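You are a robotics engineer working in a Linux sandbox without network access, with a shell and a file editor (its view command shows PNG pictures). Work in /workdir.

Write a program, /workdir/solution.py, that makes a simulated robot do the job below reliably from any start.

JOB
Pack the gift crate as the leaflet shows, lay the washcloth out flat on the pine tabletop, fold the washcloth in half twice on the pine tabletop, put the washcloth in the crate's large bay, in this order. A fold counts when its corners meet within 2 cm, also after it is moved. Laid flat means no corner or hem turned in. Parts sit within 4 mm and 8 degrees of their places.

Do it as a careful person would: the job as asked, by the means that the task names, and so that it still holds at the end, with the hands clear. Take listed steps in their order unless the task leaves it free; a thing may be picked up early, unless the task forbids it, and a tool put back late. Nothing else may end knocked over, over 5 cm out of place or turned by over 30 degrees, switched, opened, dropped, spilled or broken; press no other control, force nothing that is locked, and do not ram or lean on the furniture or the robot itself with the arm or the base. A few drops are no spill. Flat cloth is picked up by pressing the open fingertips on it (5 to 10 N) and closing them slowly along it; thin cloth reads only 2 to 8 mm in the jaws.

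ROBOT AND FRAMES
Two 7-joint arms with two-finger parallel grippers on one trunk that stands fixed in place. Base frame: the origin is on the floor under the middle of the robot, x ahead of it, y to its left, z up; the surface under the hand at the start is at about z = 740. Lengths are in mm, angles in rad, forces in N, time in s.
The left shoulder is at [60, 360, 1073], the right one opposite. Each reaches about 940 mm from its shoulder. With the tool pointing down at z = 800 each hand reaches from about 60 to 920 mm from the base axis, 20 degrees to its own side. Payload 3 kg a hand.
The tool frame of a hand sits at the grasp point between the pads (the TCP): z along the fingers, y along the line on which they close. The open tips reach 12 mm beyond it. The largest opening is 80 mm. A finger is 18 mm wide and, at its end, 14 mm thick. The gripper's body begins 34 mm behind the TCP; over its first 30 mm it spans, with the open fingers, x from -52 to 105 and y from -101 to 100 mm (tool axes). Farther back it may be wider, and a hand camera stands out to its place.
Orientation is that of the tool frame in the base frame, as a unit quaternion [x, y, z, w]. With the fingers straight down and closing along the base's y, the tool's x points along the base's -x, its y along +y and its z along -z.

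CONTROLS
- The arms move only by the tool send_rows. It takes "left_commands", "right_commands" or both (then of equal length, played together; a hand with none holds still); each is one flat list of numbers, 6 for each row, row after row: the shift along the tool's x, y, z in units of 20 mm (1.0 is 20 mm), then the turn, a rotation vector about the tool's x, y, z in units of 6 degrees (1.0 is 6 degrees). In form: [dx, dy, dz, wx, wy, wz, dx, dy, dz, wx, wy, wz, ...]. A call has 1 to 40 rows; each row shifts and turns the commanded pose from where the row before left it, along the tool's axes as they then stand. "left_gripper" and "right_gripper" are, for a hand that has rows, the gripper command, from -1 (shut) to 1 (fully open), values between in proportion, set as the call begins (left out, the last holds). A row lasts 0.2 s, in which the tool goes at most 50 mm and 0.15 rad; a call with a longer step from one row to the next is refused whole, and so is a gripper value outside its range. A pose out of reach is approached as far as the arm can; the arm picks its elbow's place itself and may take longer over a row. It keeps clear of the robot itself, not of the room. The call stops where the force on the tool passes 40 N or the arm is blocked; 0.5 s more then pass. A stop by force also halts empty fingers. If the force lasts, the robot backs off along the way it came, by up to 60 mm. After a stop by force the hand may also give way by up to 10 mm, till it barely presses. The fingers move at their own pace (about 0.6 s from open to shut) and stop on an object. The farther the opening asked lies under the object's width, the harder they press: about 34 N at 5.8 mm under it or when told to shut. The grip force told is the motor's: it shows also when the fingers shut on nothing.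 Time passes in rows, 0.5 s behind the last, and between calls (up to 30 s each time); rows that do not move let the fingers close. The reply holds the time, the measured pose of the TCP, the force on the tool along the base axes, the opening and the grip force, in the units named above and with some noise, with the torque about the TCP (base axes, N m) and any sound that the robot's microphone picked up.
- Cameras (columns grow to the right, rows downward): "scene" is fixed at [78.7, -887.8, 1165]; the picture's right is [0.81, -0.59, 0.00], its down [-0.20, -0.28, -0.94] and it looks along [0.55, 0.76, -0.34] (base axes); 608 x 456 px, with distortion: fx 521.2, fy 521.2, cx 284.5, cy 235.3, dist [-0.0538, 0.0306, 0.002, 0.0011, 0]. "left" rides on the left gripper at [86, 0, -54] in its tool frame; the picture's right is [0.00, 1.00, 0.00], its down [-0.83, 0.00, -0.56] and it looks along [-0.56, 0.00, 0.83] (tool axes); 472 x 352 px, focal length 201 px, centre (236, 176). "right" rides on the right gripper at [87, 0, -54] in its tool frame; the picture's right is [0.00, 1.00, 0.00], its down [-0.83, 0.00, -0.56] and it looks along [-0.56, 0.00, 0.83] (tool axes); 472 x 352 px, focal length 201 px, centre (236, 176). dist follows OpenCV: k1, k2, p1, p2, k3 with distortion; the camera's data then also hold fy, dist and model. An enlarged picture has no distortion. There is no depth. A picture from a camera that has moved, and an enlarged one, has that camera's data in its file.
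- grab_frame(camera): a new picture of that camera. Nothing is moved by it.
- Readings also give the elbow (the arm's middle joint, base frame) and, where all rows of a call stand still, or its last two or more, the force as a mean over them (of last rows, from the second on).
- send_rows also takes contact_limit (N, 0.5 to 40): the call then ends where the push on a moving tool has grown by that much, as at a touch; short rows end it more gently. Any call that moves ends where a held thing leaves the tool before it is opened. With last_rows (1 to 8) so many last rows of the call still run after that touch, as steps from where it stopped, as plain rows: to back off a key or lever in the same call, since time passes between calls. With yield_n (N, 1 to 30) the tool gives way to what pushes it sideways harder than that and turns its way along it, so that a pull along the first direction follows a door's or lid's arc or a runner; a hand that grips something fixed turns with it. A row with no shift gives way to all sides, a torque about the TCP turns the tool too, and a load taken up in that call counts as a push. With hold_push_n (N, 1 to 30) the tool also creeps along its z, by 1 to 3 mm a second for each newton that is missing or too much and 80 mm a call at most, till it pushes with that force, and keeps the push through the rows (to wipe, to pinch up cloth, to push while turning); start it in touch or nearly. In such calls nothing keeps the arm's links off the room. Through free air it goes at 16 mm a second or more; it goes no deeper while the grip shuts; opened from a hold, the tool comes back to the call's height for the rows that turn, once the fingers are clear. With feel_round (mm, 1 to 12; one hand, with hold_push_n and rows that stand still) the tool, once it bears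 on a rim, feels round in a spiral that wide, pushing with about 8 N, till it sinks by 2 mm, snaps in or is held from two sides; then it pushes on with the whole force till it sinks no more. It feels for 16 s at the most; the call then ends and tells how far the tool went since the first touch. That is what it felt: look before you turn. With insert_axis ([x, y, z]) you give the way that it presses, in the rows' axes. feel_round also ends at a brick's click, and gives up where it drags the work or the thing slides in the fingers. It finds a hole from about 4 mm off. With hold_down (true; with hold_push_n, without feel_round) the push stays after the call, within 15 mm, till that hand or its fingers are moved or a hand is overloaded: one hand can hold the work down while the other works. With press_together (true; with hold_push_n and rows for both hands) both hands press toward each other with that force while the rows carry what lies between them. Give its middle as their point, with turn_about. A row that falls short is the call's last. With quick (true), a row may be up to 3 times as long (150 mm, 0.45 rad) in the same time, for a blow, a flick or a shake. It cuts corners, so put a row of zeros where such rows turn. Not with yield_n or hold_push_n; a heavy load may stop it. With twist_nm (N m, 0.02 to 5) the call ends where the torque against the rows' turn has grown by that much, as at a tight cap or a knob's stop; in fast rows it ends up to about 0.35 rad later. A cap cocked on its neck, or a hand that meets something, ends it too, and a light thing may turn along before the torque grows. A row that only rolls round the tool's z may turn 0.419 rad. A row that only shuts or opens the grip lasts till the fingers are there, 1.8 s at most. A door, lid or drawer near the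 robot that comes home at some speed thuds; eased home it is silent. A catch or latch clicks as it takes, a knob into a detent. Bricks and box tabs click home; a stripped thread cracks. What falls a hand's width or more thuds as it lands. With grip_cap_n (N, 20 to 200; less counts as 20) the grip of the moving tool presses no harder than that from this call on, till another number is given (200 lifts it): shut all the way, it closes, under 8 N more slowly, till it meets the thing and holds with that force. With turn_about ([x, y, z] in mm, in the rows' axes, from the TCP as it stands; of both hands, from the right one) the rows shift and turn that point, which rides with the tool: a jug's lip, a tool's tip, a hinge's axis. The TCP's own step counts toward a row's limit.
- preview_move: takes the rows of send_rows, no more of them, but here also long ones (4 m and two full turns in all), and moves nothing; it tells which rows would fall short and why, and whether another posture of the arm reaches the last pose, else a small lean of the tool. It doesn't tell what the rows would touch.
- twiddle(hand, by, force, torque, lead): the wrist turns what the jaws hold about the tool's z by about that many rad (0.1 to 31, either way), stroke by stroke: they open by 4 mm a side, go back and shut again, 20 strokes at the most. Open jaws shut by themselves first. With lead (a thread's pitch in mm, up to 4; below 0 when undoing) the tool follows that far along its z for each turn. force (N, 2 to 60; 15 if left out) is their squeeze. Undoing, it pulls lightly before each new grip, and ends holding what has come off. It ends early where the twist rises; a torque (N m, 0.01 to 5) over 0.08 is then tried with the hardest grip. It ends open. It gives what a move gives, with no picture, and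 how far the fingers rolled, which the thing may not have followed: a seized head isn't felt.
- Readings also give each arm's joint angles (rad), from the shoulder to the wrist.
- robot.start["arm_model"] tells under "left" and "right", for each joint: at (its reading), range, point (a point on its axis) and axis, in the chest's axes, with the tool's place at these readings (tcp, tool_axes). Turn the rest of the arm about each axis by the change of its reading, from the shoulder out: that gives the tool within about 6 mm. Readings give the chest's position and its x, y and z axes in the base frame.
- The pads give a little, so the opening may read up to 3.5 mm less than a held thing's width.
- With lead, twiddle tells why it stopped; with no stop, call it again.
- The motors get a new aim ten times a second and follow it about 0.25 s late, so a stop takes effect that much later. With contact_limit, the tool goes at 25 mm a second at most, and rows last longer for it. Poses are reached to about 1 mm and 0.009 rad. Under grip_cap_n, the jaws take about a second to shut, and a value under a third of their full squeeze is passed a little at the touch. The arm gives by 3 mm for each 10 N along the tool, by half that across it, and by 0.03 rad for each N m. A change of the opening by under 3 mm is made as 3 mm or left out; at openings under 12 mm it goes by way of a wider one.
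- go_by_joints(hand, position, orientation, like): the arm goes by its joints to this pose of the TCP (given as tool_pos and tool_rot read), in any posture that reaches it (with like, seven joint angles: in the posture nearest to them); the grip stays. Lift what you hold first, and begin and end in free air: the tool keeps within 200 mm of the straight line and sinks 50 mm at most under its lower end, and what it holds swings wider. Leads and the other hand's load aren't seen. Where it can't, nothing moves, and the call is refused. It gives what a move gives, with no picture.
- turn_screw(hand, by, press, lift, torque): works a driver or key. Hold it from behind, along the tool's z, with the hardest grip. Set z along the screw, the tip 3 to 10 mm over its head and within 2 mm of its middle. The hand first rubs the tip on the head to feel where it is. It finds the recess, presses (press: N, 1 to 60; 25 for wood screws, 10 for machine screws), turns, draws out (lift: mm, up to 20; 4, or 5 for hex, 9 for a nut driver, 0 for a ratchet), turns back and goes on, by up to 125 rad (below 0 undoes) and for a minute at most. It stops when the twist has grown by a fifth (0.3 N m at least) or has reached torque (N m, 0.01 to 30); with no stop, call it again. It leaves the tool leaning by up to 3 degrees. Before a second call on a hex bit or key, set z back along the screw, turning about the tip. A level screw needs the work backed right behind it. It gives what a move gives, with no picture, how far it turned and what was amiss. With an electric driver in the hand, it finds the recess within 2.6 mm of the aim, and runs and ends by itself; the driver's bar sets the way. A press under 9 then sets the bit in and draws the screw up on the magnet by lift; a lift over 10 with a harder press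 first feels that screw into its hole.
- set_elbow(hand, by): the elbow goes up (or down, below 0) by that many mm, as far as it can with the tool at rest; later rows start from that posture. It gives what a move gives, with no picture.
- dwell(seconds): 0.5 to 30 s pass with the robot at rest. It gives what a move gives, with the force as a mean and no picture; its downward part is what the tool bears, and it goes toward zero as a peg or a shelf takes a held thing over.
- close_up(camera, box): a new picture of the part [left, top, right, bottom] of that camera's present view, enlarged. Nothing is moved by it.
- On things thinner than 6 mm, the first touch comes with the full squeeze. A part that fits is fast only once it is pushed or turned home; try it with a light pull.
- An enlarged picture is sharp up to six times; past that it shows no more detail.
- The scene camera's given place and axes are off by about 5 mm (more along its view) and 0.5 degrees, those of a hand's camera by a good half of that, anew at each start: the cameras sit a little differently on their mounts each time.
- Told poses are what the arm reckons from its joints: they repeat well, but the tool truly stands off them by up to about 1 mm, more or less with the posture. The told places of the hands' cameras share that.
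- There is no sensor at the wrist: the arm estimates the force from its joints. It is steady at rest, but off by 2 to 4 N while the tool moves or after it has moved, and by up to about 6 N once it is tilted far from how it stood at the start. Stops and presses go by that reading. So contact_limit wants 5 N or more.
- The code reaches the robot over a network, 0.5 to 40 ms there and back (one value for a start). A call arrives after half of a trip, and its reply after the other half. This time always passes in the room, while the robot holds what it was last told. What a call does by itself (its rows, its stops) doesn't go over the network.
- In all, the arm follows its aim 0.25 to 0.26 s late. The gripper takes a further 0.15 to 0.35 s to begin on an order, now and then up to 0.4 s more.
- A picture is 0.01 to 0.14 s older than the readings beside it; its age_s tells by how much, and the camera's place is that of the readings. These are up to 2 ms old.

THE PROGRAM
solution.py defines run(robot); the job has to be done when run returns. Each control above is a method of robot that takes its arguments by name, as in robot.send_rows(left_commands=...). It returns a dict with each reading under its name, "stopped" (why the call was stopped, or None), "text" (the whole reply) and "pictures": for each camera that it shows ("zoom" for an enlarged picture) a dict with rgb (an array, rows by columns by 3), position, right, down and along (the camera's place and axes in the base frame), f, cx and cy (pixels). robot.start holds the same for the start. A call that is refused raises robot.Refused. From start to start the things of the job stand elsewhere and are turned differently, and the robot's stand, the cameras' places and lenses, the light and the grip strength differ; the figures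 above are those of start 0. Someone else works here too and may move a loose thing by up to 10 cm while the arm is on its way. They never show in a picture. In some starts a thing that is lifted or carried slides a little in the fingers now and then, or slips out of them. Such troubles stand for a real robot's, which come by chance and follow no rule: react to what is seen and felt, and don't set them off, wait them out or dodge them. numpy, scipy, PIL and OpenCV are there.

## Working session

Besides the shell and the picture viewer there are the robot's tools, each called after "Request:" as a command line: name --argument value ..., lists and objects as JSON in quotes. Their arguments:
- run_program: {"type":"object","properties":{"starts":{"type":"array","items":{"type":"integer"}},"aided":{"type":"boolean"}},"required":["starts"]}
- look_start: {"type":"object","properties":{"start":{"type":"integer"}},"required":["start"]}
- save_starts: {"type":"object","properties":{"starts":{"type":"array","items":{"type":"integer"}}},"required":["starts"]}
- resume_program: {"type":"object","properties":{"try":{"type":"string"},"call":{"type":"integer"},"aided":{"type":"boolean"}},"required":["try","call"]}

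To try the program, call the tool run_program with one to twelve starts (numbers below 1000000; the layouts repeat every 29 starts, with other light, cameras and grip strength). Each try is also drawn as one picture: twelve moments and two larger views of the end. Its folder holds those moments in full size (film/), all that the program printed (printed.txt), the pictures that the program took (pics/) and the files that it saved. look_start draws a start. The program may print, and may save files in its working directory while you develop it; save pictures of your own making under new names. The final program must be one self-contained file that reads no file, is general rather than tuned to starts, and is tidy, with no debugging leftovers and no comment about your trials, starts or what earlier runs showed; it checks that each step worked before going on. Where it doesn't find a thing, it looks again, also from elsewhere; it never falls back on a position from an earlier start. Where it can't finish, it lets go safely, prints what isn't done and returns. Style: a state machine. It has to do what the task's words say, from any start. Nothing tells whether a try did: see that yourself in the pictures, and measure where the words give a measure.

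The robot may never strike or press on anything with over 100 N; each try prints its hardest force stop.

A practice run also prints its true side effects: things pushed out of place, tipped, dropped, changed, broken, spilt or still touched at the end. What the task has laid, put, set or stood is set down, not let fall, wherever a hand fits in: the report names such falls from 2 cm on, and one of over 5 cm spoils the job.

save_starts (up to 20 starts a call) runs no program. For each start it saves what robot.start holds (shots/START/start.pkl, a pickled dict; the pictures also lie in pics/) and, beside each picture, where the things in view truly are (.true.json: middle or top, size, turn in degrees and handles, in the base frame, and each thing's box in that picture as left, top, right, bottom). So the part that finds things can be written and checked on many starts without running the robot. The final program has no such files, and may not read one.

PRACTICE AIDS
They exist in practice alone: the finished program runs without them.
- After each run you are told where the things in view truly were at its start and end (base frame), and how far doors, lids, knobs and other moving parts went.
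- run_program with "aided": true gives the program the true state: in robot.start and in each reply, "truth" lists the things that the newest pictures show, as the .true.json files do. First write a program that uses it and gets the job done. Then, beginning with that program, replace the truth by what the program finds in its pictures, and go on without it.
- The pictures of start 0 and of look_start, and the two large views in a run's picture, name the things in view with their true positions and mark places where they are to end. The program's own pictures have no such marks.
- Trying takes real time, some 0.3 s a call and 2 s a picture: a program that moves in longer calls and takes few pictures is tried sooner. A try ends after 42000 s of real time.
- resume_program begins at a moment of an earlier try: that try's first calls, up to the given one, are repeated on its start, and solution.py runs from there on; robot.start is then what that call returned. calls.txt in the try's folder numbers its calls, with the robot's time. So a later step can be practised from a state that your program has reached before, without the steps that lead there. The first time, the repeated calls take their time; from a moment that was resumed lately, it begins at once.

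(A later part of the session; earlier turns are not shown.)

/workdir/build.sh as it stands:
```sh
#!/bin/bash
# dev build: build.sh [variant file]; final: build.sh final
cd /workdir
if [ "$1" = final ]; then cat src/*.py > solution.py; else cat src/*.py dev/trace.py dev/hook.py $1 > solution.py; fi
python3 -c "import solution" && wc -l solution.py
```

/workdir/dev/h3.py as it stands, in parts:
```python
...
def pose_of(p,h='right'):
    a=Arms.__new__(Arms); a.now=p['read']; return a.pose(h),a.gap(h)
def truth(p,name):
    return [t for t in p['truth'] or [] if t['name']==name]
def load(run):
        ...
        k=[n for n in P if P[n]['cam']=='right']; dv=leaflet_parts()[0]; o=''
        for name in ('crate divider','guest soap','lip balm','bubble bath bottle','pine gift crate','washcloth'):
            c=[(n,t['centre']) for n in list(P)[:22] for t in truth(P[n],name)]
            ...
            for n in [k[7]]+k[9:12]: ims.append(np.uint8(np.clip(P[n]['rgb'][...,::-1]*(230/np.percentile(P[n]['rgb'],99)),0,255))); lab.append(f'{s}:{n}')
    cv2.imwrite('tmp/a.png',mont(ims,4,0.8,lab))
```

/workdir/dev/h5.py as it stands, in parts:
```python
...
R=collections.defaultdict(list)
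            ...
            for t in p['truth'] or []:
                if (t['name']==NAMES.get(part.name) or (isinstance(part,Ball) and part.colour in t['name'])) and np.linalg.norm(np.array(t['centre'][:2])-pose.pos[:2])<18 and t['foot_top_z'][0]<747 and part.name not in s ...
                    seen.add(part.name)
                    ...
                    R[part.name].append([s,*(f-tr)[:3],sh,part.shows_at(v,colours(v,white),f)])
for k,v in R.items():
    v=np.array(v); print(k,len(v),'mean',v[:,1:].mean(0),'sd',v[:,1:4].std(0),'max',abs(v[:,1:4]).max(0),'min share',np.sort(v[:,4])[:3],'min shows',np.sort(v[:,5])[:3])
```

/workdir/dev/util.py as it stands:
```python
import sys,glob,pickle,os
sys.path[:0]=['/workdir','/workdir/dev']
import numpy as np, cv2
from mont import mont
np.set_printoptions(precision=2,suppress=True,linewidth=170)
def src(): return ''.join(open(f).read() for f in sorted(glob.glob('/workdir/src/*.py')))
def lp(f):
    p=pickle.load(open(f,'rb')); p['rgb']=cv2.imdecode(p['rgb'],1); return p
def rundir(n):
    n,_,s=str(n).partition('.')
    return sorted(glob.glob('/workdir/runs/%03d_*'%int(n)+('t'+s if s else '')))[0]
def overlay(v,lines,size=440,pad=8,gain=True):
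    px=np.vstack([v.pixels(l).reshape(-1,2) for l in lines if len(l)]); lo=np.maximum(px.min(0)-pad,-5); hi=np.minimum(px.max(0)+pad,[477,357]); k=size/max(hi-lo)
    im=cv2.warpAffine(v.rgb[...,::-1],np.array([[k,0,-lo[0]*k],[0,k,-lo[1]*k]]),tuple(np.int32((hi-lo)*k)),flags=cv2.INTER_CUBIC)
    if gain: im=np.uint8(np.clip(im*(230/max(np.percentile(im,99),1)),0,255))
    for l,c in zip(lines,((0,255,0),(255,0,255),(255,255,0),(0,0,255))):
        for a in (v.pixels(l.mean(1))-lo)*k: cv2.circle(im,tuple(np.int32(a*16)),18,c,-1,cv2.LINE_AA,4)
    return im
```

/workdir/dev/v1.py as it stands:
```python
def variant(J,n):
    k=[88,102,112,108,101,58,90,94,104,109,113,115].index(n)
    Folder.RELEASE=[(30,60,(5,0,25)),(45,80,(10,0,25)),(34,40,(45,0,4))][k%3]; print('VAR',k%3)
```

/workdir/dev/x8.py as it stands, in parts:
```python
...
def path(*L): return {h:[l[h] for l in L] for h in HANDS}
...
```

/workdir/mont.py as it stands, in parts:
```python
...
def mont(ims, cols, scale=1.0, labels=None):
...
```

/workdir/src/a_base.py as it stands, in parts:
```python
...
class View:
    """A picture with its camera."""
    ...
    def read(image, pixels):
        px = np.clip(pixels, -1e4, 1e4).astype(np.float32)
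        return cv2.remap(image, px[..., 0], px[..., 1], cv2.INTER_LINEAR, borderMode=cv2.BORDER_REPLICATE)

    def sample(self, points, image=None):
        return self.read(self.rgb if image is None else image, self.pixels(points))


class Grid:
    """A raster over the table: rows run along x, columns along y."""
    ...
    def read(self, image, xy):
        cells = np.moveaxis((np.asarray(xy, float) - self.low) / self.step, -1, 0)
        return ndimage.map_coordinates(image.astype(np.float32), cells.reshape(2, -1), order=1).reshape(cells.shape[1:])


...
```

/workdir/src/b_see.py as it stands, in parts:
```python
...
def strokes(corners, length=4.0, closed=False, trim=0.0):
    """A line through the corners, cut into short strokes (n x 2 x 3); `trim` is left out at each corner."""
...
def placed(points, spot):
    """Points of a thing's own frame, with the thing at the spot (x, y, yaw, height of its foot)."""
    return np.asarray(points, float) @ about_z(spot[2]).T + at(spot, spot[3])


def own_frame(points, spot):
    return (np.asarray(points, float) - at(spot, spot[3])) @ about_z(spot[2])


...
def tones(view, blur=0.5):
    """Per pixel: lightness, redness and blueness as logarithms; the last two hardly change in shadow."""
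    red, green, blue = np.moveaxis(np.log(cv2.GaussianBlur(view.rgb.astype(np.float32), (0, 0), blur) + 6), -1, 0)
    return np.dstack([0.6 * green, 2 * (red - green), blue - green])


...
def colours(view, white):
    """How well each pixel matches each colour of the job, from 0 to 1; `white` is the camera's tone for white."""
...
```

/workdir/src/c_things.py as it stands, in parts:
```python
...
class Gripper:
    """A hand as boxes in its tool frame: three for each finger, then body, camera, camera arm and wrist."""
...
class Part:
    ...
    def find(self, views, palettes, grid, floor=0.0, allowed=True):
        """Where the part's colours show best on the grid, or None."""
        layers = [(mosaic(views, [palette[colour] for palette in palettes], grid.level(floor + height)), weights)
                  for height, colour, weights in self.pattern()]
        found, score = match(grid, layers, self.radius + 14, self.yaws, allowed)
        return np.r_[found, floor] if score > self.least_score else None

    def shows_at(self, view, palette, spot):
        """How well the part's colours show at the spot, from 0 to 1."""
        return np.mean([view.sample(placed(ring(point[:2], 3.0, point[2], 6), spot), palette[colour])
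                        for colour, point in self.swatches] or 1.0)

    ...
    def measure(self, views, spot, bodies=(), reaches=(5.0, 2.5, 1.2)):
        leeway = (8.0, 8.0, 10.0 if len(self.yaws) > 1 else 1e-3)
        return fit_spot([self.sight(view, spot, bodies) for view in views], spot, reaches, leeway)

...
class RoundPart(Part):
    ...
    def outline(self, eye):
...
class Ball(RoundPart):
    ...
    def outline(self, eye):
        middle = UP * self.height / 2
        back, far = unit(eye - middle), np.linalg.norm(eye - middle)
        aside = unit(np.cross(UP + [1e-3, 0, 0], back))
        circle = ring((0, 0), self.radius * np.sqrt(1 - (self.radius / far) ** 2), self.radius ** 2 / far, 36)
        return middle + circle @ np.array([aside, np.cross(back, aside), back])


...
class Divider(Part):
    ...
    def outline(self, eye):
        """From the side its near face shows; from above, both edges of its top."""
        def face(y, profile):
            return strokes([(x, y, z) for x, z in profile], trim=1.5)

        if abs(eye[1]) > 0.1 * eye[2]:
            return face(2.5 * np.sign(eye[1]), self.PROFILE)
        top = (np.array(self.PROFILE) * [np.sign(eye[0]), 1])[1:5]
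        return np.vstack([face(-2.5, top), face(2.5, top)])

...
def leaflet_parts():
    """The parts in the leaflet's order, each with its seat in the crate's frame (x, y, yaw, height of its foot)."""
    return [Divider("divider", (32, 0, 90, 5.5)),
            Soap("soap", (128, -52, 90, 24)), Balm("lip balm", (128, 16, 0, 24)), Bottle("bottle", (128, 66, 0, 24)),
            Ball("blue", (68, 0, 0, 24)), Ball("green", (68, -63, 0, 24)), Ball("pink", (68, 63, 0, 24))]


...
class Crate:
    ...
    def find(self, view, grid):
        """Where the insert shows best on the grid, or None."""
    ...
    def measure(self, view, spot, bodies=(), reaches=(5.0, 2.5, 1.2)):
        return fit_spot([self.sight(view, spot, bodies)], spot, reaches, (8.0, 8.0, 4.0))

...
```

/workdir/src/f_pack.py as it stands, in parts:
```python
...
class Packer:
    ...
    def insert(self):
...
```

```bash
cd /workdir && python3 - <<'E'
s=open('src/c_things.py').read()
s=s.replace('''        top = (np.array(self.PROFILE) * [np.sign(eye[0]), 1])[1:5]
        return np.vstack([face(-2.5, top), face(2.5, top)])''','''        profile = np.array(self.PROFILE) * [np.sign(eye[0]), 1]
        return np.vstack([face(y, level) for y in (-2.5, 2.5) for level in (profile[1:3], profile[3:5])])''')
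s=s.replace("from above, both edges of its top.","from above, both edges of the near shoulder and of the tab.")
open('src/c_things.py','w').write(s)
s=open('dev/h5.py').read()
s=s.replace("(isinstance(part,Ball) and part.colour in t['name'])","(isinstance(part,Ball) and t['name']=='gift ball' and part.shows_at(View(p,mount),colours(View(p,mount),white),np.r_[t['centre'][:2],0,0])>0.05)")
s=s.replace("for k,v in R.items():","print(np.array(R['divider']))\nfor k,v in R.items():")
open('dev/h5.py','w').write(s)
E
python3 dev/h5.py
```

```text
[[ 58.     2.01  -1.36  -0.08   0.91   1.  ]
 [ 59.     2.16   0.42   0.23   0.98   1.  ]
 [ 60.     1.94   1.43   0.08   0.85   1.  ]
 [ 61.     1.78  -3.11  -1.12   0.57   1.  ]
 [ 63.     2.14   0.67   0.47   0.94   1.  ]
 [ 70.     2.04   0.75  -0.44   0.98   1.  ]
 [ 75.     1.91  -5.17  -1.33   0.67   1.  ]
 [ 76.     1.83   1.47   0.11   0.81   1.  ]
 [ 77.     1.94   0.36   0.02   0.69   1.  ]
 [ 79.     1.89   0.88  -0.46   0.96   1.  ]
 [ 85.     1.86   0.14   0.62   0.76   1.  ]
 [101.     2.02  -0.37  -0.43   0.94   1.  ]
 [104.     2.    -0.62   0.01   0.89   1.  ]
 [108.     1.93  -0.01  -0.33   0.89   1.  ]
 [109.     2.06  -2.32   4.33   0.39   1.  ]
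 [113.     2.15  -0.86   0.45   0.96   1.  ]
 [115.     2.04  -1.13  -0.07   0.96   1.  ]
 [ 58.     2.03  -1.05  -0.15   0.93   1.  ]
 [ 94.     1.97  -1.64  -0.48   0.94   1.  ]]
divider 19 mean [ 1.98 -0.61  0.07  0.84  1.  ] sd [0.1  1.61 1.11] max [2.16 5.17 4.33] min share [0.39 0.57 0.67] min shows [1. 1. 1.]
soap 9 mean [ 0.49  0.37 -0.09  0.82  1.  ] sd [0.37 0.86 0.3 ] max [1.   1.44 0.47] min share [0.61 0.82 0.83] min shows [1. 1. 1.]
lip balm 4 mean [-0.69 -0.03  0.    0.73  1.  ] sd [0.68 0.49 0.  ] max [1.82 0.7  0.  ] min share [0.68 0.73 0.74] min shows [1. 1. 1.]
bottle 4 mean [ 0.04 -0.11  0.    0.65  0.65] sd [0.69 0.41 0.  ] max [0.94 0.57 0.  ] min share [0.6  0.64 0.68] min shows [0.65 0.65 0.66]
blue ball 4 mean [0.43 0.16 0.   0.73 0.96] sd [1.54 0.4  0.  ] max [2.51 0.74 0.  ] min share [0.67 0.72 0.72] min shows [0.85 0.99 1.  ]
green ball 4 mean [-0.17  0.35  0.    0.62  1.  ] sd [1.26 1.19 0.  ] max [2.01 2.1  0.  ] min share [0.56 0.58 0.64] min shows [1. 1. 1.]
pink ball 4 mean [0.06 0.2  0.   0.74 0.97] sd [1.05 0.67 0.  ] max [1.85 0.9  0.  ] min share [0.67 0.69 0.81] min shows [0.91 0.99 0.99]
```

```bash
cd /workdir && cat > dev/h6.py <<'E'
import sys; sys.path.insert(0,'dev')
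from h3 import *
ims=[];lab=[]
for s,(P,(spot,mount,share)) in load('018').items():
    k=[n for n in P if P[n]['cam']=='right']
    seam=placed(strokes([(98,-85,35),(98,85,35)]),spot)
    white=np.median([View(P[n],mount).sample(seam,tones(View(P[n],mount))).reshape(-1,3) for n in k[1:6]],(0,1))*[0,1,1]+[0,-.05,.1]
    vs=[View(P[n],mount) for n in k[9:11]]; dv=leaflet_parts()[0]
    t=truth(P[k[9]],'crate divider')[0]; tr=np.r_[t['centre'][:2],t['yaw'],5]
    mid=spot[:2]+(-20,-245); g=Grid(mid-(200,120),mid+(200,120),2.)
    c=dv.find(vs,[colours(v,white) for v in vs],g,5.); f,sh=dv.measure(vs,c)
    n=[n for n in P if n>k[10]][0]; p=P[n]; h=p['cam']; v=View(p,mount if h=='right' else None); pose,gap=pose_of(p,h)
    o=''
    for re in ((7,4,2,1.2),(3,2,1.2)):
        f2,sh2=dv.measure([v],f,[Gripper(pose,gap)],re); o+=' | %s %.2f'%((f2-tr)[:3].round(1),sh2)
    print(s,h[0],(c-tr)[:3].round(1),(f-tr)[:3].round(1),round(sh,2),o)
    ims.append(overlay(v,[placed(dv.outline(own_frame(v.pos,f2)),f2)],330,40)); lab.append(str(s))
cv2.imwrite('tmp/a.png',mont(ims,12,1,lab))
E
python3 dev/h6.py
```

```text
101 r [ 0.8 -1.8  0. ] [ 0.9 -0.2 -0.3] 0.76  | [ 0.9 -0.4 -0.4] 0.94 | [ 0.9 -0.4 -0.4] 0.94
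102 l [-0.5 -3.3  0. ] [ 2.  -0.6  0.5] 0.71  | [2.1 0.1 1.2] 0.72 | [2.1 0.1 1.2] 0.72
104 r [10.7 -3.7  3. ] [ 3.  -1.2 -0. ] 0.66  | [ 3.  -0.5 -0. ] 0.93 | [ 3.  -0.5 -0. ] 0.93
108 r [ 1.7 -1.8  0. ] [ 0.1  0.4 -0.3] 0.88  | [ 0.1 -0.1 -0.3] 0.91 | [ 0.1 -0.1 -0.3] 0.91
109 r [0.6 0.1 0. ] [0.3 2.4 0.2] 0.68  | [0.3 2.5 0.2] 0.96 | [0.3 2.5 0.2] 0.96
112 l [-2.1 -4.3 -1. ] [ 0.8 -0.5  0.3] 0.82  | [0.5 1.5 0.1] 0.87 | [0.5 1.5 0.1] 0.87
113 r [-0.6 -1.8  1. ] [ 0.6 -0.4  0.6] 0.83  | [ 0.6 -0.5  0.5] 0.96 | [ 0.6 -0.5  0.5] 0.96
115 r [-3.5 -2.8 -1. ] [ 0.5 -1.1  0. ] 0.84  | [ 0.5 -1.  -0.1] 0.98 | [ 0.5 -1.  -0.1] 0.98
58 r [-0.2 -1.7  1. ] [ 0.4 -0.4 -0. ] 0.71  | [ 0.4 -1.  -0.1] 0.93 | [ 0.4 -1.  -0.1] 0.93
88 l [-2.8 -3.1 -1. ] [-0.5 -1.1 -0.1] 0.83  | [-0.4 -0.3  0.9] 0.76 | [-0.4 -0.3  0.9] 0.76
90 l [ 1.  -0.6  1. ] [1.1 0.8 0.3] 0.69  | [1.1 1.  0.2] 0.94 | [1.1 1.  0.2] 0.94
94 r [-1.9 -3.6 -1. ] [ 0.  -1.5 -0.4] 0.8  | [ 0.1 -1.3 -0.5] 0.93 | [ 0.1 -1.3 -0.5] 0.93
```

View /workdir/tmp/a.png

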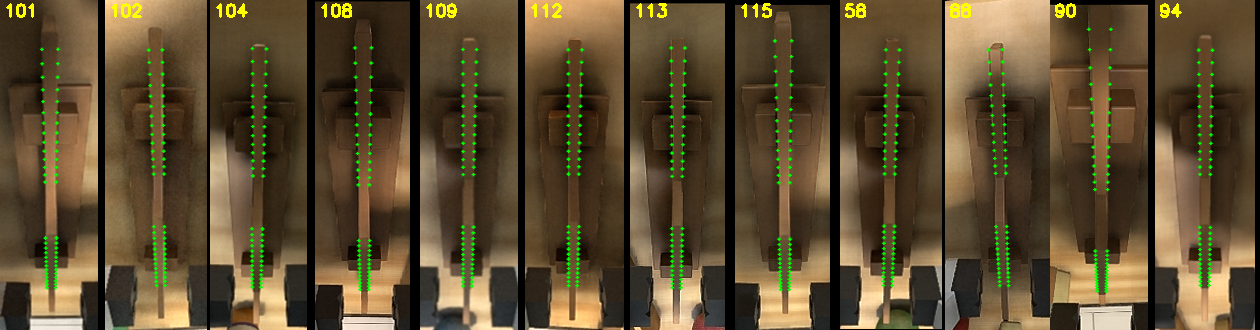

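```bash
cd /workdir && ./build.sh dev/v1.py && timeout 500 python3 dev/dry.py 0 2>&1 | tail -3
```

```text
1873 solution.py
0 [648.5 -10. ] The job is done.
   t339 cpu10 l[400 105 760] l[0 0] -9 | l[477 -32 796] l[  0 -44] -26
```

Request:
run_program --starts '[88,102,112,108,101,58,90,94,104,109,113,115]' --aided true

```text
start 88: the program ran to its end; ended at 736 s after 419 calls; force stops 0; side effects: none; picture: runs/019_start88/film.png
truly, at the start (base frame, mm): crate divider middle [414.0, -280.0, 771.0], turned -5.0 degrees; bubble bath bottle middle [516.0, -386.0, 782.0], turned 3.0 degrees; lip balm middle [576.0, -344.0, 769.0], turned 27.0 degrees; guest soap middle [610.0, -295.0, 760.0], turned -12.0 degrees; gift ball middle [362.0, -450.0, 765.0], turned -147.0 degrees; gift ball middle [577.0, -425.0, 765.0], turned -75.0 degrees; gift ball middle [360.0, -369.0, 765.0], turned -42.0 degrees; washcloth middle [561.0, 172.0, 758.0], its own corners [[558.0, 283.0, 743.0], [501.0, 185.0, 743.0], [591.0, 1.0, 743.0], [675.0, 206.0, 744.0]], 37% lying open; pine tabletop top [598.0, -60.0, 740.0], turned -90.0 degrees; crate's large bay top [442.0, -125.0, 745.0], turned -90.0 degrees; divider rest middle [414.0, -280.0, 749.0], turned -95.0 degrees; pine gift crate middle [506.0, -125.0, 760.0], turned -90.0 degrees; leaflet middle [782.0, -250.0, 873.0], turned -90.0 degrees
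truly, at the end (base frame, mm): crate divider middle [537.0, -123.0, 772.0], turned -90.0 degrees; bubble bath bottle middle [634.0, -58.0, 806.0], turned 2.0 degrees; lip balm middle [635.0, -107.0, 793.0], turned 26.0 degrees; guest soap middle [632.0, -175.0, 784.0], turned -90.0 degrees; gift ball middle [573.0, -59.0, 789.0], turned -86.0 degrees; gift ball middle [573.0, -123.0, 789.0], turned -76.0 degrees; gift ball middle [573.0, -186.0, 789.0], turned -117.0 degrees; washcloth middle [442.0, -122.0, 758.0], its own corners [[367.0, -54.0, 761.0], [378.0, -42.0, 756.0], [380.0, -42.0, 750.0], [381.0, -62.0, 767.0]], 28% lying open; pine tabletop top [598.0, -60.0, 740.0], turned -90.0 degrees; crate's large bay top [441.0, -121.0, 745.0], turned -90.0 degrees; divider rest middle [415.0, -275.0, 749.0], turned -94.0 degrees; pine gift crate middle [505.0, -122.0, 760.0], turned -90.0 degrees; leaflet middle [782.0, -250.0, 873.0], turned -90.0 degrees
truly, parts that move: light switch rocker turns from -7 (shut) to 7 (open) degrees: 7 at the start, 7 to 7 on the way, 7 at the end
50],[381,-62,767]] 0.28 776.0 
  #416 t731.5 L[5] [510.5,-122.6,999.5] y0.1 l[-13.7,0.2] F[2.2,0.7,-3.5] g79.5 
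  #417 close_up {'camera': 'left', 'box': [84, 0, 383, 211]}
  #418 close_up {'camera': 'scene', 'box': [123, 194, 299, 326]}
BAY [[-2,0,6],[-13,-12,11],[1,-20,17]] max 20 top 36.0
  #419 t735.5 L[12] [450.5,379.0,1059.0] y0.1 l[-13.9,0.2] F[1.8,0.6,-3.5] g79.5 
The job is done.
CPU 78

start 102: the program ran to its end; ended at 661 s after 396 calls; force stops 0; side effects: none; picture: runs/019_start102/film.png
truly, at the start (base frame, mm): crate divider middle [701.0, -72.0, 771.0], turned -6.0 degrees; bubble bath bottle middle [739.0, -204.0, 782.0], turned 50.0 degrees; lip balm middle [652.0, -136.0, 769.0], turned -178.0 degrees; guest soap middle [831.0, -220.0, 760.0], turned 45.0 degrees; gift ball middle [540.0, -236.0, 765.0], turned -83.0 degrees; gift ball middle [660.0, -220.0, 765.0], turned -6.0 degrees; gift ball middle [823.0, -139.0, 765.0], turned -85.0 degrees; washcloth middle [686.0, 403.0, 759.0], its own corners [[700.0, 491.0, 743.0], [626.0, 417.0, 743.0], [715.0, 228.0, 743.0], [791.0, 433.0, 744.0]], 37% lying open; pine tabletop top [798.0, 140.0, 740.0], turned -90.0 degrees; crate's large bay top [641.0, 75.0, 745.0], turned -90.0 degrees; divider rest middle [701.0, -72.0, 749.0], turned -96.0 degrees; pine gift crate middle [706.0, 75.0, 760.0], turned -90.0 degrees
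truly, at the end (base frame, mm): crate divider middle [735.0, 76.0, 772.0], turned -90.0 degrees; bubble bath bottle middle [830.0, 140.0, 806.0], turned 140.0 degrees; lip balm middle [831.0, 90.0, 793.0], turned -178.0 degrees; guest soap middle [830.0, 23.0, 784.0], turned -90.0 degrees; gift ball middle [770.0, 138.0, 789.0], turned -64.0 degrees; gift ball middle [770.0, 74.0, 789.0], turned -111.0 degrees; gift ball middle [768.0, 12.0, 789.0], turned -55.0 degrees; washcloth middle [686.0, 403.0, 759.0], its own corners [[700.0, 491.0, 743.0], [626.0, 417.0, 743.0], [715.0, 228.0, 743.0], [791.0, 433.0, 744.0]], 37% lying open; crate's large bay top [638.0, 76.0, 745.0], turned -90.0 degrees
truly, parts that move: light switch rocker turns from -7 (shut) to 7 (open) degrees: 7 at the start, 7 to 7 on the way, 7 at the end
 R[9] [710.5,-58.7,791.7] y174.9 l[10.2,-1.1] F[2.5,-0.7,1.4] g21.5 contact_limit=9
  #395 t656.8 R[1] [710.5,-58.7,790.5] y174.9 l[10.2,-1.1] F[2.8,-0.8,1.6] g0.0 grip_cap_n=30
pick: the divider is not in the jaws
  #396 t661.1 R[18] [449.3,-400.3,1039.6] y44.7 l[0.1,0.3] F[1.6,0.6,1.4] g0.0 
Not done: pack the crate, lay the washcloth flat, fold it once, fold it twice, put it in the bay
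CPU 91

start 112: the program ran to its end; ended at 700 s after 433 calls; force stops 0; side effects: none; picture: runs/019_start112/film.png
truly, at the start (base frame, mm): crate divider middle [707.0, -83.0, 771.0], turned 7.0 degrees; bubble bath bottle middle [780.0, -170.0, 782.0], turned 39.0 degrees; lip balm middle [724.0, -251.0, 769.0], turned -149.0 degrees; guest soap middle [528.0, -244.0, 760.0], turned -17.0 degrees; gift ball middle [632.0, -190.0, 765.0], turned 36.0 degrees; gift ball middle [714.0, -165.0, 765.0], turned -172.0 degrees; gift ball middle [522.0, -101.0, 765.0], turned 149.0 degrees; washcloth middle [696.0, 398.0, 757.0], its own corners [[725.0, 491.0, 743.0], [634.0, 425.0, 743.0], [693.0, 222.0, 743.0], [820.0, 410.0, 743.0]], 41% lying open; pine tabletop top [798.0, 140.0, 740.0], turned -90.0 degrees; crate's large bay top [641.0, 75.0, 745.0], turned -90.0 degrees; divider rest middle [707.0, -83.0, 749.0], turned -83.0 degrees; pine gift crate middle [706.0, 75.0, 760.0], turned -90.0 degrees; leaflet middle [982.0, -50.0, 873.0], turned -90.0 degrees
truly, at the end (base frame, mm): crate divider middle [739.0, 76.0, 772.0], turned -90.0 degrees; bubble bath bottle middle [690.0, 14.0, 788.0], turned 40.0 degrees; lip balm middle [835.0, 91.0, 793.0], turned -165.0 degrees; guest soap middle [836.0, 23.0, 784.0], turned -90.0 degrees; gift ball middle [632.0, -190.0, 765.0], turned 36.0 degrees; gift ball middle [714.0, -165.0, 765.0], turned -172.0 degrees; gift ball middle [522.0, -101.0, 765.0], turned 149.0 degrees; washcloth middle [696.0, 398.0, 757.0], its own corners [[725.0, 491.0, 743.0], [634.0, 425.0, 743.0], [693.0, 222.0, 743.0], [820.0, 410.0, 743.0]], 41% lying open; pine tabletop top [798.0, 140.0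, 740.0], turned -90.0 degrees; crate's large bay top [642.0, 75.0, 745.0], turned -90.0 degrees
truly, parts that move: light switch rocker turns from -7 (shut) to 7 (open) degrees: 7 at the start, 7 to 7 on the way, 7 at the end
8,-0.1] F[0.6,-2.1,-1.2] g49.9 
  #432 close_up {'camera': 'right', 'box': [150, 59, 321, 233]}
  meas bottle [ 885.  -275.7   -0.     0. ] [ 897.8 -276.    -0.     0. ] 0.6
pick: the bottle is not where it was
  #433 t699.8 R[11] [449.8,-400.2,1040.4] y45.0 l[0.0,-0.1] F[-1.1,0.5,1.9] g49.9 
Not done: pack the crate, lay the washcloth flat, fold it once, fold it twice, put it in the bay
CPU 110

start 108: the program ran to its end; ended at 472 s after 315 calls; force stops 0; side effects: none; picture: runs/019_start108/film.png
truly, at the start (base frame, mm): crate divider middle [698.0, -173.0, 771.0], turned 3.0 degrees; bubble bath bottle middle [743.0, -251.0, 782.0], turned 89.0 degrees; lip balm middle [683.0, -350.0, 769.0], turned 87.0 degrees; guest soap middle [750.0, -326.0, 760.0], turned -20.0 degrees; gift ball middle [586.0, -357.0, 765.0], turned 97.0 degrees; gift ball middle [542.0, -185.0, 765.0], turned -24.0 degrees; gift ball middle [643.0, -276.0, 765.0], turned 36.0 degrees; washcloth middle [645.0, 293.0, 761.0], its own corners [[677.0, 384.0, 743.0], [592.0, 316.0, 743.0], [641.0, 119.0, 747.0], [760.0, 308.0, 744.0]], 33% lying open; pine tabletop top [798.0, 40.0, 740.0], turned -90.0 degrees; crate's large bay top [642.0, -25.0, 745.0], turned -90.0 degrees; divider rest middle [698.0, -173.0, 749.0], turned -87.0 degrees; pine gift crate middle [706.0, -25.0, 760.0], turned -90.0 degrees; leaflet middle [982.0, -150.0, 873.0], turned -90.0 degrees
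truly, at the end (base frame, mm): crate divider middle [736.0, -25.0, 772.0], turned 90.0 degrees; bubble bath bottle middle [832.0, 42.0, 806.0], turned -166.0 degrees; lip balm middle [831.0, -8.0, 793.0], turned -33.0 degrees; guest soap middle [832.0, -76.0, 784.0], turned 90.0 degrees; gift ball middle [771.0, 40.0, 789.0], turned 73.0 degrees; gift ball middle [771.0, -25.0, 789.0], turned -98.0 degrees; gift ball middle [773.0, -87.0, 789.0], turned 81.0 degrees; washcloth middle [645.0, 293.0, 761.0], its own corners [[677.0, 384.0, 743.0], [592.0, 316.0, 743.0], [641.0, 119.0, 747.0], [760.0, 308.0, 744.0]], 33% lying open; crate's large bay top [640.0, -25.0, 745.0], turned -90.0 degrees; divider rest middle [698.0, -174.0, 749.0], turned -87.0 degrees
truly, parts that move: light switch rocker turns from -7 (shut) to 7 (open) degrees: 7 at the start, 7 to 7 on the way, 7 at the end
t', 'box': [83, 0, 374, 287]}
  meas blue ball [766.3 -24.3   0.   35. ] [765.3 -25.6   0.   35. ] 0.46
  meas green ball [768.3 -86.3   0.   35. ] [767.9 -84.7  -0.   35. ] 0.42
pick: no grip fits the lip balm
  #315 t471.7 R[10] [449.1,-399.8,1039.9] y44.9 l[-0.0,0.1] F[-0.3,0.5,-0.2] g79.9 
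Not done: pack the crate, lay the washcloth flat, fold it once, fold it twice, put it in the bay
CPU 77

start 101: the program ran to its end; ended at 325 s after 211 calls; force stops 0; side effects: none; picture: runs/019_start101/film.png
truly, at the start (base frame, mm): crate divider middle [693.0, -186.0, 771.0], turned 0.0 degrees; bubble bath bottle middle [716.0, -275.0, 782.0], turned 66.0 degrees; lip balm middle [571.0, -158.0, 769.0], turned 84.0 degrees; guest soap middle [849.0, -340.0, 760.0], turned 101.0 degrees; gift ball middle [638.0, -289.0, 765.0], turned -86.0 degrees; gift ball middle [827.0, -249.0, 765.0], turned 129.0 degrees; gift ball middle [559.0, -255.0, 765.0], turned -77.0 degrees; washcloth middle [726.0, 301.0, 759.0], its own corners [[738.0, 395.0, 743.0], [663.0, 314.0, 743.0], [757.0, 129.0, 743.0], [835.0, 338.0, 744.0]], 38% lying open; pine tabletop top [798.0, 40.0, 740.0], turned -90.0 degrees; crate's large bay top [642.0, -25.0, 745.0], turned -90.0 degrees
truly, at the end (base frame, mm): crate divider middle [737.0, -24.0, 772.0], turned 90.0 degrees; bubble bath bottle middle [831.0, 44.0, 806.0], turned 171.0 degrees; lip balm middle [832.0, -8.0, 793.0], turned 174.0 degrees; guest soap middle [832.0, -76.0, 784.0], turned 90.0 degrees; gift ball middle [772.0, 41.0, 789.0], turned -109.0 degrees; gift ball middle [772.0, -24.0, 789.0], turned 129.0 degrees; gift ball middle [773.0, -88.0, 789.0], turned -92.0 degrees; washcloth middle [726.0, 301.0, 759.0], its own corners [[738.0, 395.0, 743.0], [663.0, 314.0, 743.0], [757.0, 129.0, 743.0], [835.0, 338.0, 744.0]], 38% lying open; crate's large bay top [640.0, -24.0, 745.0], turned -90.0 degrees; divider rest middle [693.0, -186.0, 749.0], turned -91.0 degrees
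g79.6 
  #209 close_up {'camera': 'right', 'box': [120, 0, 371, 199]}
  #210 close_up {'camera': 'right', 'box': [120, 0, 371, 199]}
  crate [704.4 -24.3   0.1   0. ] 0.49
find_crate: the crate is not where it was
  #211 t324.5 R[12] [450.8,-399.8,1039.1] y45.1 l[0.2,0.4] F[1.9,1.0,0.7] g79.6 
Not done: pack the crate, lay the washcloth flat, fold it once, fold it twice, put it in the bay
CPU 46

start 58: the program ran to its end; ended at 498 s after 312 calls; force stops 0; side effects: none; picture: runs/019_start58/film.png
truly, at the start (base frame, mm): crate divider middle [552.0, -238.0, 771.0], turned -4.0 degrees; bubble bath bottle middle [559.0, -401.0, 782.0], turned -49.0 degrees; lip balm middle [371.0, -346.0, 769.0], turned 141.0 degrees; guest soap middle [638.0, -341.0, 760.0], turned -145.0 degrees; gift ball middle [451.0, -398.0, 765.0], turned 143.0 degrees; gift ball middle [539.0, -325.0, 765.0], turned 0.0 degrees; gift ball middle [400.0, -239.0, 765.0], turned -77.0 degrees; washcloth middle [616.0, 261.0, 759.0], its own corners [[591.0, 371.0, 743.0], [555.0, 265.0, 743.0], [688.0, 100.0, 743.0], [717.0, 313.0, 744.0]], 35% lying open; pine tabletop top [648.0, -10.0, 740.0], turned -90.0 degrees; crate's large bay top [492.0, -75.0, 745.0], turned -90.0 degrees; divider rest middle [552.0, -238.0, 749.0], turned -94.0 degrees; pine gift crate middle [556.0, -75.0, 760.0], turned -90.0 degrees; leaflet middle [832.0, -200.0, 873.0], turned -90.0 degrees
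truly, at the end (base frame, mm): crate divider middle [652.0, -44.0, 804.0], turned -90.0 degrees; bubble bath bottle middle [559.0, -401.0, 782.0], turned -49.0 degrees; lip balm middle [371.0, -346.0, 769.0], turned 141.0 degrees; guest soap middle [638.0, -341.0, 760.0], turned -145.0 degrees; gift ball middle [451.0, -398.0, 765.0], turned 143.0 degrees; gift ball middle [539.0, -325.0, 765.0], turned 0.0 degrees; gift ball middle [400.0, -239.0, 765.0], turned -77.0 degrees; washcloth middle [616.0, 261.0, 759.0], its own corners [[591.0, 371.0, 743.0], [555.0, 265.0, 743.0], [688.0, 100.0, 743.0], [717.0, 313.0, 744.0]], 35% lying open; pine tabletop top [648.0, -10.0, 740.0], turned -90.0 degrees; crate's large bay top [492.0, -75.0, 745.0], turned -90.0 degrees; divider rest middle [552.0, -239.0, 749.0], turned -93.0 degrees
truly, parts that move: light switch rocker turns from -7 (shut) to 7 (open) degrees: 7 at the start, 7 to 7 on the way, 7 at the end
.1] F[-0.3,-1.0,-0.2] g20.5 
  #311 close_up {'camera': 'right', 'box': [179, 0, 298, 314]}
  meas divider [ 521.6 -219.5   -1.8    5. ] [ 521.6 -219.7   -4.     5. ] 0.43
pick: the divider is not where it was
  #312 t498.2 R[16] [450.5,-400.0,1039.7] y44.7 l[-0.0,0.1] F[1.2,-2.6,-0.6] g20.5 
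Not done: pack the crate, lay the washcloth flat, fold it once, fold it twice, put it in the bay
CPU 111

start 90: the program ran to its end; ended at 698 s after 365 calls; force stops 0; side effects: none; picture: runs/019_start90/film.png
truly, at the start (base frame, mm): crate divider middle [529.0, -230.0, 771.0], turned -7.0 degrees; bubble bath bottle middle [530.0, -342.0, 782.0], turned -22.0 degrees; lip balm middle [393.0, -315.0, 769.0], turned -159.0 degrees; guest soap middle [633.0, -303.0, 760.0], turned -127.0 degrees; gift ball middle [382.0, -388.0, 765.0], turned -43.0 degrees; gift ball middle [607.0, -390.0, 765.0], turned 98.0 degrees; gift ball middle [460.0, -297.0, 765.0], turned -177.0 degrees; washcloth middle [538.0, 279.0, 758.0], its own corners [[522.0, 374.0, 743.0], [474.0, 275.0, 743.0], [621.0, 120.0, 743.0], [629.0, 342.0, 744.0]], 37% lying open; pine tabletop top [648.0, -10.0, 740.0], turned -90.0 degrees; crate's large bay top [492.0, -75.0, 745.0], turned -90.0 degrees; divider rest middle [529.0, -230.0, 749.0], turned -97.0 degrees; light switch rocker middle [934.0, -380.0, 1193.0], turned to 7.0 degrees (shut -7.0, open 7.0); leaflet middle [832.0, -200.0, 873.0], turned -90.0 degrees; pine gift crate middle [556.0, -75.0, 760.0], turned -90.0 degrees
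truly, at the end (base frame, mm): crate divider middle [588.0, -74.0, 772.0], turned -90.0 degrees; bubble bath bottle middle [685.0, -9.0, 806.0], turned -22.0 degrees; lip balm middle [685.0, -58.0, 793.0], turned -157.0 degrees; guest soap middle [684.0, -125.0, 784.0], turned -90.0 degrees; gift ball middle [624.0, -12.0, 789.0], turned 3.0 degrees; gift ball middle [623.0, -74.0, 789.0], turned 98.0 degrees; gift ball middle [625.0, -138.0, 790.0], turned 168.0 degrees; washcloth middle [493.0, -68.0, 758.0], its own corners [[417.0, -4.0, 761.0], [430.0, 12.0, 755.0], [429.0, 14.0, 749.0], [432.0, -4.0, 770.0]], 29% lying open; pine tabletop top [648.0, -10.0, 740.0], turned -90.0 degrees; crate's large bay top [491.0, -75.0, 745.0], turned -90.0 degrees; divider rest middle [529.0, -229.0, 749.0], turned -98.0 degrees
truly, parts that move: light switch rocker turns from -7 (shut) to 7 (open) degrees: 7 at the start, 7 to 7 on the way, 7 at the end
9],[432,-4,770]] 0.29 776.0 
  #362 t695.2 L[5] [562.0,-73.8,999.9] y-0.1 l[-13.8,-0.2] F[0.4,0.9,0.2] g80.0 
  #363 close_up {'camera': 'left', 'box': [83, 0, 391, 212]}
  #364 close_up {'camera': 'scene', 'box': [186, 214, 325, 318]}
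BAY [[1,-2,6],[-12,-18,12],[3,-18,21]] max 22 top 36.0
  #365 t698.4 L[11] [450.4,381.1,1060.2] y-0.1 l[-13.8,-0.3] F[-0.6,0.7,1.2] g80.0 
The job is done.
CPU 65

start 94: the program ran to its end; ended at 481 s after 320 calls; force stops 0; side effects: none; picture: runs/019_start94/film.png
truly, at the start (base frame, mm): crate divider middle [646.0, -137.0, 771.0], turned -11.0 degrees; bubble bath bottle middle [522.0, -307.0, 782.0], turned 178.0 degrees; lip balm middle [492.0, -204.0, 769.0], turned 136.0 degrees; guest soap middle [470.0, -142.0, 760.0], turned -84.0 degrees; gift ball middle [445.0, -311.0, 765.0], turned 55.0 degrees; gift ball middle [731.0, -242.0, 765.0], turned 9.0 degrees; gift ball middle [592.0, -256.0, 765.0], turned -121.0 degrees; washcloth middle [574.0, 334.0, 759.0], its own corners [[590.0, 427.0, 743.0], [513.0, 348.0, 743.0], [600.0, 158.0, 743.0], [680.0, 362.0, 744.0]], 37% lying open; pine tabletop top [698.0, 90.0, 740.0], turned -90.0 degrees; crate's large bay top [541.0, 25.0, 745.0], turned -90.0 degrees; divider rest middle [646.0, -137.0, 749.0], turned -101.0 degrees; pine gift crate middle [606.0, 25.0, 760.0], turned -90.0 degrees; leaflet middle [882.0, -100.0, 873.0], turned -90.0 degrees; light switch rocker middle [984.0, -280.0, 1193.0], turned to 7.0 degrees (shut -7.0, open 7.0)
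truly, at the end (base frame, mm): crate divider middle [639.0, 23.0, 772.0], turned -90.0 degrees; bubble bath bottle middle [735.0, 89.0, 806.0], turned -62.0 degrees; lip balm middle [735.0, 39.0, 793.0], turned -179.0 degrees; guest soap middle [735.0, -29.0, 784.0], turned -90.0 degrees; gift ball middle [675.0, 88.0, 791.0], turned 130.0 degrees; gift ball middle [675.0, 23.0, 789.0], turned 23.0 degrees; gift ball middle [673.0, -40.0, 789.0], turned -120.0 degrees; washcloth middle [574.0, 334.0, 759.0], its own corners [[590.0, 427.0, 743.0], [513.0, 348.0, 743.0], [600.0, 158.0, 743.0], [680.0, 362.0, 744.0]], 37% lying open; pine tabletop top [698.0, 90.0, 740.0], turned -90.0 degrees; crate's large bay top [542.0, 24.0, 745.0], turned -90.0 degrees; divider rest middle [646.0, -137.0, 749.0], turned -101.0 degrees
truly, parts that move: light switch rocker turns from -7 (shut) to 7 (open) degrees: 7 at the start, 7 to 7 on the way, 7 at the end
9.8] y40.0 l[-11.4,-9.5] F[0.0,-0.1,0.6] g79.8 
  #319 close_up {'camera': 'right', 'box': [63, 0, 375, 284]}
  meas blue ball [670.1  21.1   0.   35. ] [669.1  20.5   0.   35. ] 0.36
pick: no grip fits the soap
  #320 t480.5 R[11] [449.7,-400.2,1039.7] y45.2 l[0.1,0.1] F[-0.9,0.2,-0.7] g79.8 
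Not done: pack the crate, lay the washcloth flat, fold it once, fold it twice, put it in the bay
CPU 81

start 104: the program ran to its end; ended at 414 s after 219 calls; force stops 0; side effects: none; picture: runs/019_start104/film.png
truly, at the start (base frame, mm): crate divider middle [648.0, -135.0, 771.0], turned 0.0 degrees; bubble bath bottle middle [492.0, -121.0, 782.0], turned 166.0 degrees; lip balm middle [469.0, -241.0, 769.0], turned -8.0 degrees; guest soap middle [775.0, -225.0, 760.0], turned -158.0 degrees; gift ball middle [534.0, -292.0, 765.0], turned -165.0 degrees; gift ball middle [688.0, -262.0, 765.0], turned 90.0 degrees; gift ball middle [579.0, -207.0, 765.0], turned -136.0 degrees; washcloth middle [667.0, 382.0, 758.0], its own corners [[655.0, 479.0, 743.0], [603.0, 388.0, 743.0], [716.0, 218.0, 743.0], [766.0, 442.0, 745.0]], 37% lying open; pine tabletop top [748.0, 90.0, 740.0], turned -90.0 degrees; crate's large bay top [592.0, 25.0, 745.0], turned -90.0 degrees; divider rest middle [648.0, -135.0, 749.0], turned -90.0 degrees; pine gift crate middle [656.0, 25.0, 760.0], turned -90.0 degrees; leaflet middle [932.0, -100.0, 873.0], turned -90.0 degrees
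truly, at the end (base frame, mm): crate divider middle [688.0, 21.0, 772.0], turned -90.0 degrees; bubble bath bottle middle [782.0, 89.0, 806.0], turned -179.0 degrees; lip balm middle [785.0, 38.0, 793.0], turned -38.0 degrees; guest soap middle [784.0, -30.0, 784.0], turned -89.0 degrees; gift ball middle [724.0, 84.0, 789.0], turned -28.0 degrees; gift ball middle [725.0, 21.0, 789.0], turned -45.0 degrees; gift ball middle [726.0, -42.0, 789.0], turned -106.0 degrees; washcloth middle [600.0, 30.0, 758.0], its own corners [[519.0, 91.0, 757.0], [540.0, 109.0, 755.0], [535.0, 108.0, 749.0], [540.0, 98.0, 769.0]], 28% lying open; pine tabletop top [748.0, 90.0, 740.0], turned -90.0 degrees; crate's large bay top [592.0, 20.0, 745.0], turned -89.0 degrees; divider rest middle [648.0, -136.0, 749.0], turned -90.0 degrees
truly, parts that move: light switch rocker turns from -7 (shut) to 7 (open) degrees: 7 at the start, 7 to 7 on the way, 7 at the end
49],[540,98,769]] 0.28 776.0 
  #216 t410.0 L[5] [664.3,22.4,999.9] y0.1 l[-14.0,-0.2] F[-1.4,0.1,-0.5] g79.8 
  #217 close_up {'camera': 'left', 'box': [88, 0, 385, 212]}
  #218 close_up {'camera': 'scene', 'box': [167, 198, 317, 311]}
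BAY [[5,1,6],[-16,-17,8],[5,-10,20]] max 28 top 36.0
  #219 t413.6 L[10] [451.7,379.6,1060.0] y0.1 l[-14.1,-0.1] F[-1.2,-0.2,-0.9] g79.8 
The job is done.
CPU 28

start 109: the program ran to its end; ended at 377 s after 198 calls; force stops 0; side effects: none; picture: runs/019_start109/film.png
truly, at the start (base frame, mm): crate divider middle [609.0, -232.0, 771.0], turned 0.0 degrees; bubble bath bottle middle [554.0, -366.0, 782.0], turned -140.0 degrees; lip balm middle [573.0, -306.0, 769.0], turned 53.0 degrees; guest soap middle [718.0, -371.0, 760.0], turned -65.0 degrees; gift ball middle [463.0, -392.0, 765.0], turned -94.0 degrees; gift ball middle [443.0, -217.0, 765.0], turned 6.0 degrees; gift ball middle [479.0, -301.0, 765.0], turned -114.0 degrees; washcloth middle [630.0, 261.0, 760.0], its own corners [[678.0, 351.0, 743.0], [576.0, 286.0, 743.0], [648.0, 91.0, 743.0], [744.0, 261.0, 743.0]], 36% lying open; pine tabletop top [698.0, -10.0, 740.0], turned -90.0 degrees; crate's large bay top [542.0, -75.0, 745.0], turned -90.0 degrees; pine gift crate middle [606.0, -75.0, 760.0], turned -90.0 degrees; divider rest middle [609.0, -232.0, 749.0], turned -90.0 degrees; leaflet middle [882.0, -200.0, 873.0], turned -90.0 degrees
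truly, at the end (base frame, mm): crate divider middle [638.0, -74.0, 772.0], turned -90.0 degrees; bubble bath bottle middle [735.0, -8.0, 806.0], turned -140.0 degrees; lip balm middle [735.0, -58.0, 793.0], turned 97.0 degrees; guest soap middle [734.0, -126.0, 784.0], turned -91.0 degrees; gift ball middle [677.0, -11.0, 791.0], turned -20.0 degrees; gift ball middle [676.0, -74.0, 789.0], turned 96.0 degrees; gift ball middle [674.0, -136.0, 789.0], turned 140.0 degrees; washcloth middle [539.0, -71.0, 758.0], its own corners [[465.0, -4.0, 760.0], [475.0, 7.0, 756.0], [474.0, 7.0, 750.0], [479.0, -6.0, 767.0]], 28% lying open; pine tabletop top [698.0, -10.0, 740.0], turned -90.0 degrees; crate's large bay top [542.0, -74.0, 745.0], turned -90.0 degrees; divider rest middle [609.0, -230.0, 749.0], turned -90.0 degrees
truly, parts that move: light switch rocker turns from -7 (shut) to 7 (open) degrees: 7 at the start, 7 to 7 on the way, 7 at the end
0],[479,-6,767]] 0.28 777.0 
  #195 t373.3 L[5] [611.3,-67.9,1000.6] y0.2 l[-14.1,0.2] F[0.9,-2.5,-0.8] g80.0 
  #196 close_up {'camera': 'left', 'box': [78, 0, 391, 209]}
  #197 close_up {'camera': 'scene', 'box': [123, 203, 302, 337]}
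BAY [[1,0,6],[-9,-11,10],[5,-13,17]] max 15 top 37.0
  #198 t377.2 L[11] [451.2,379.8,1059.2] y-0.3 l[-13.9,0.0] F[-0.1,-0.7,-0.2] g80.0 
The job is done.
CPU 21

start 113: the program ran to its end; ended at 385 s after 200 calls; force stops 0; side effects: none; picture: runs/019_start113/film.png
truly, at the start (base frame, mm): crate divider middle [693.0, -230.0, 771.0], turned -13.0 degrees; bubble bath bottle middle [626.0, -370.0, 782.0], turned -130.0 degrees; lip balm middle [653.0, -311.0, 769.0], turned -19.0 degrees; guest soap middle [742.0, -395.0, 760.0], turned -30.0 degrees; gift ball middle [536.0, -235.0, 765.0], turned 140.0 degrees; gift ball middle [832.0, -374.0, 765.0], turned -114.0 degrees; gift ball middle [730.0, -314.0, 765.0], turned 15.0 degrees; washcloth middle [724.0, 243.0, 759.0], its own corners [[770.0, 329.0, 743.0], [668.0, 266.0, 743.0], [742.0, 73.0, 743.0], [835.0, 242.0, 743.0]], 35% lying open; pine tabletop top [798.0, -10.0, 740.0], turned -90.0 degrees; crate's large bay top [642.0, -75.0, 745.0], turned -90.0 degrees; pine gift crate middle [706.0, -75.0, 760.0], turned -90.0 degrees; divider rest middle [693.0, -230.0, 749.0], turned -103.0 degrees
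truly, at the end (base frame, mm): crate divider middle [736.0, -82.0, 772.0], turned -89.0 degrees; bubble bath bottle middle [832.0, -13.0, 806.0], turned -84.0 degrees; lip balm middle [832.0, -63.0, 793.0], turned 58.0 degrees; guest soap middle [834.0, -130.0, 784.0], turned 91.0 degrees; gift ball middle [772.0, -18.0, 789.0], turned 6.0 degrees; gift ball middle [773.0, -80.0, 789.0], turned -112.0 degrees; gift ball middle [775.0, -144.0, 789.0], turned 31.0 degrees; washcloth middle [648.0, -77.0, 758.0], its own corners [[570.0, -14.0, 760.0], [587.0, 1.0, 756.0], [583.0, 3.0, 751.0], [590.0, -13.0, 767.0]], 27% lying open; pine tabletop top [798.0, -10.0, 740.0], turned -90.0 degrees; crate's large bay top [640.0, -83.0, 745.0], turned -89.0 degrees; divider rest middle [692.0, -231.0, 749.0], turned -103.0 degrees
truly, parts that move: light switch rocker turns from -7 (shut) to 7 (open) degrees: 7 at the start, 7 to 7 on the way, 7 at the end
590,-13,767]] 0.27 777.0 
  #197 t381.1 L[5] [713.4,-76.4,1000.4] y0.0 l[-2.4,-7.5] F[-0.1,-0.1,-1.5] g79.8 
  #198 close_up {'camera': 'left', 'box': [77, 0, 472, 190]}
  #199 close_up {'camera': 'scene', 'box': [188, 205, 327, 309]}
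BAY [[4,-2,5],[-13,-17,9],[7,-16,16]] max 23 top 37.0
  #200 t385.1 L[12] [450.8,379.6,1059.5] y-0.0 l[-14.1,-0.2] F[-0.6,-1.4,-0.9] g79.8 
The job is done.
CPU 21

start 115: the program ran to its end; ended at 409 s after 215 calls; force stops 0; side effects: none; picture: runs/019_start115/film.png
truly, at the start (base frame, mm): crate divider middle [661.0, -220.0, 771.0], turned -5.0 degrees; bubble bath bottle middle [666.0, -289.0, 782.0], turned -84.0 degrees; lip balm middle [579.0, -289.0, 769.0], turned -45.0 degrees; guest soap middle [732.0, -376.0, 760.0], turned -146.0 degrees; gift ball middle [508.0, -377.0, 765.0], turned 32.0 degrees; gift ball middle [822.0, -290.0, 765.0], turned 49.0 degrees; gift ball middle [629.0, -348.0, 765.0], turned 176.0 degrees; washcloth middle [720.0, 276.0, 760.0], its own corners [[768.0, 373.0, 743.0], [675.0, 308.0, 744.0], [679.0, 112.0, 743.0], [832.0, 260.0, 743.0]], 35% lying open; pine tabletop top [798.0, -10.0, 740.0], turned -90.0 degrees; crate's large bay top [642.0, -75.0, 745.0], turned -90.0 degrees; divider rest middle [661.0, -220.0, 749.0], turned -95.0 degrees; pine gift crate middle [706.0, -75.0, 760.0], turned -90.0 degrees; leaflet middle [982.0, -200.0, 873.0], turned -90.0 degrees
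truly, at the end (base frame, mm): crate divider middle [736.0, -79.0, 772.0], turned 91.0 degrees; bubble bath bottle middle [831.0, -13.0, 806.0], turned -143.0 degrees; lip balm middle [831.0, -63.0, 793.0], turned 1.0 degrees; guest soap middle [832.0, -130.0, 784.0], turned -89.0 degrees; gift ball middle [771.0, -17.0, 789.0], turned 63.0 degrees; gift ball middle [773.0, -79.0, 789.0], turned 52.0 degrees; gift ball middle [771.0, -142.0, 789.0], turned 162.0 degrees; washcloth middle [644.0, -73.0, 758.0], its own corners [[569.0, -7.0, 760.0], [580.0, 7.0, 756.0], [579.0, 7.0, 750.0], [585.0, -6.0, 768.0]], 28% lying open; pine tabletop top [798.0, -10.0, 740.0], turned -90.0 degrees; crate's large bay top [639.0, -81.0, 745.0], turned -89.0 degrees; divider rest middle [661.0, -221.0, 749.0], turned -95.0 degrees
truly, parts that move: light switch rocker turns from -7 (shut) to 7 (open) degrees: 7 at the start, 7 to 7 on the way, 7 at the end
[585,-6,768]] 0.28 778.0 
  #212 t405.7 L[5] [710.9,-75.9,1000.6] y-0.0 l[-2.4,-7.8] F[-1.4,-1.2,-1.1] g79.9 
  #213 close_up {'camera': 'left', 'box': [86, 0, 472, 190]}
  #214 close_up {'camera': 'scene', 'box': [160, 167, 337, 301]}
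BAY [[1,0,6],[-10,-14,10],[6,-13,18]] max 18 top 38.0
  #215 t408.9 L[12] [449.5,380.3,1060.2] y0.2 l[-13.7,-0.4] F[-1.2,-1.1,-1.5] g79.9 
The job is done.
CPU 27
```

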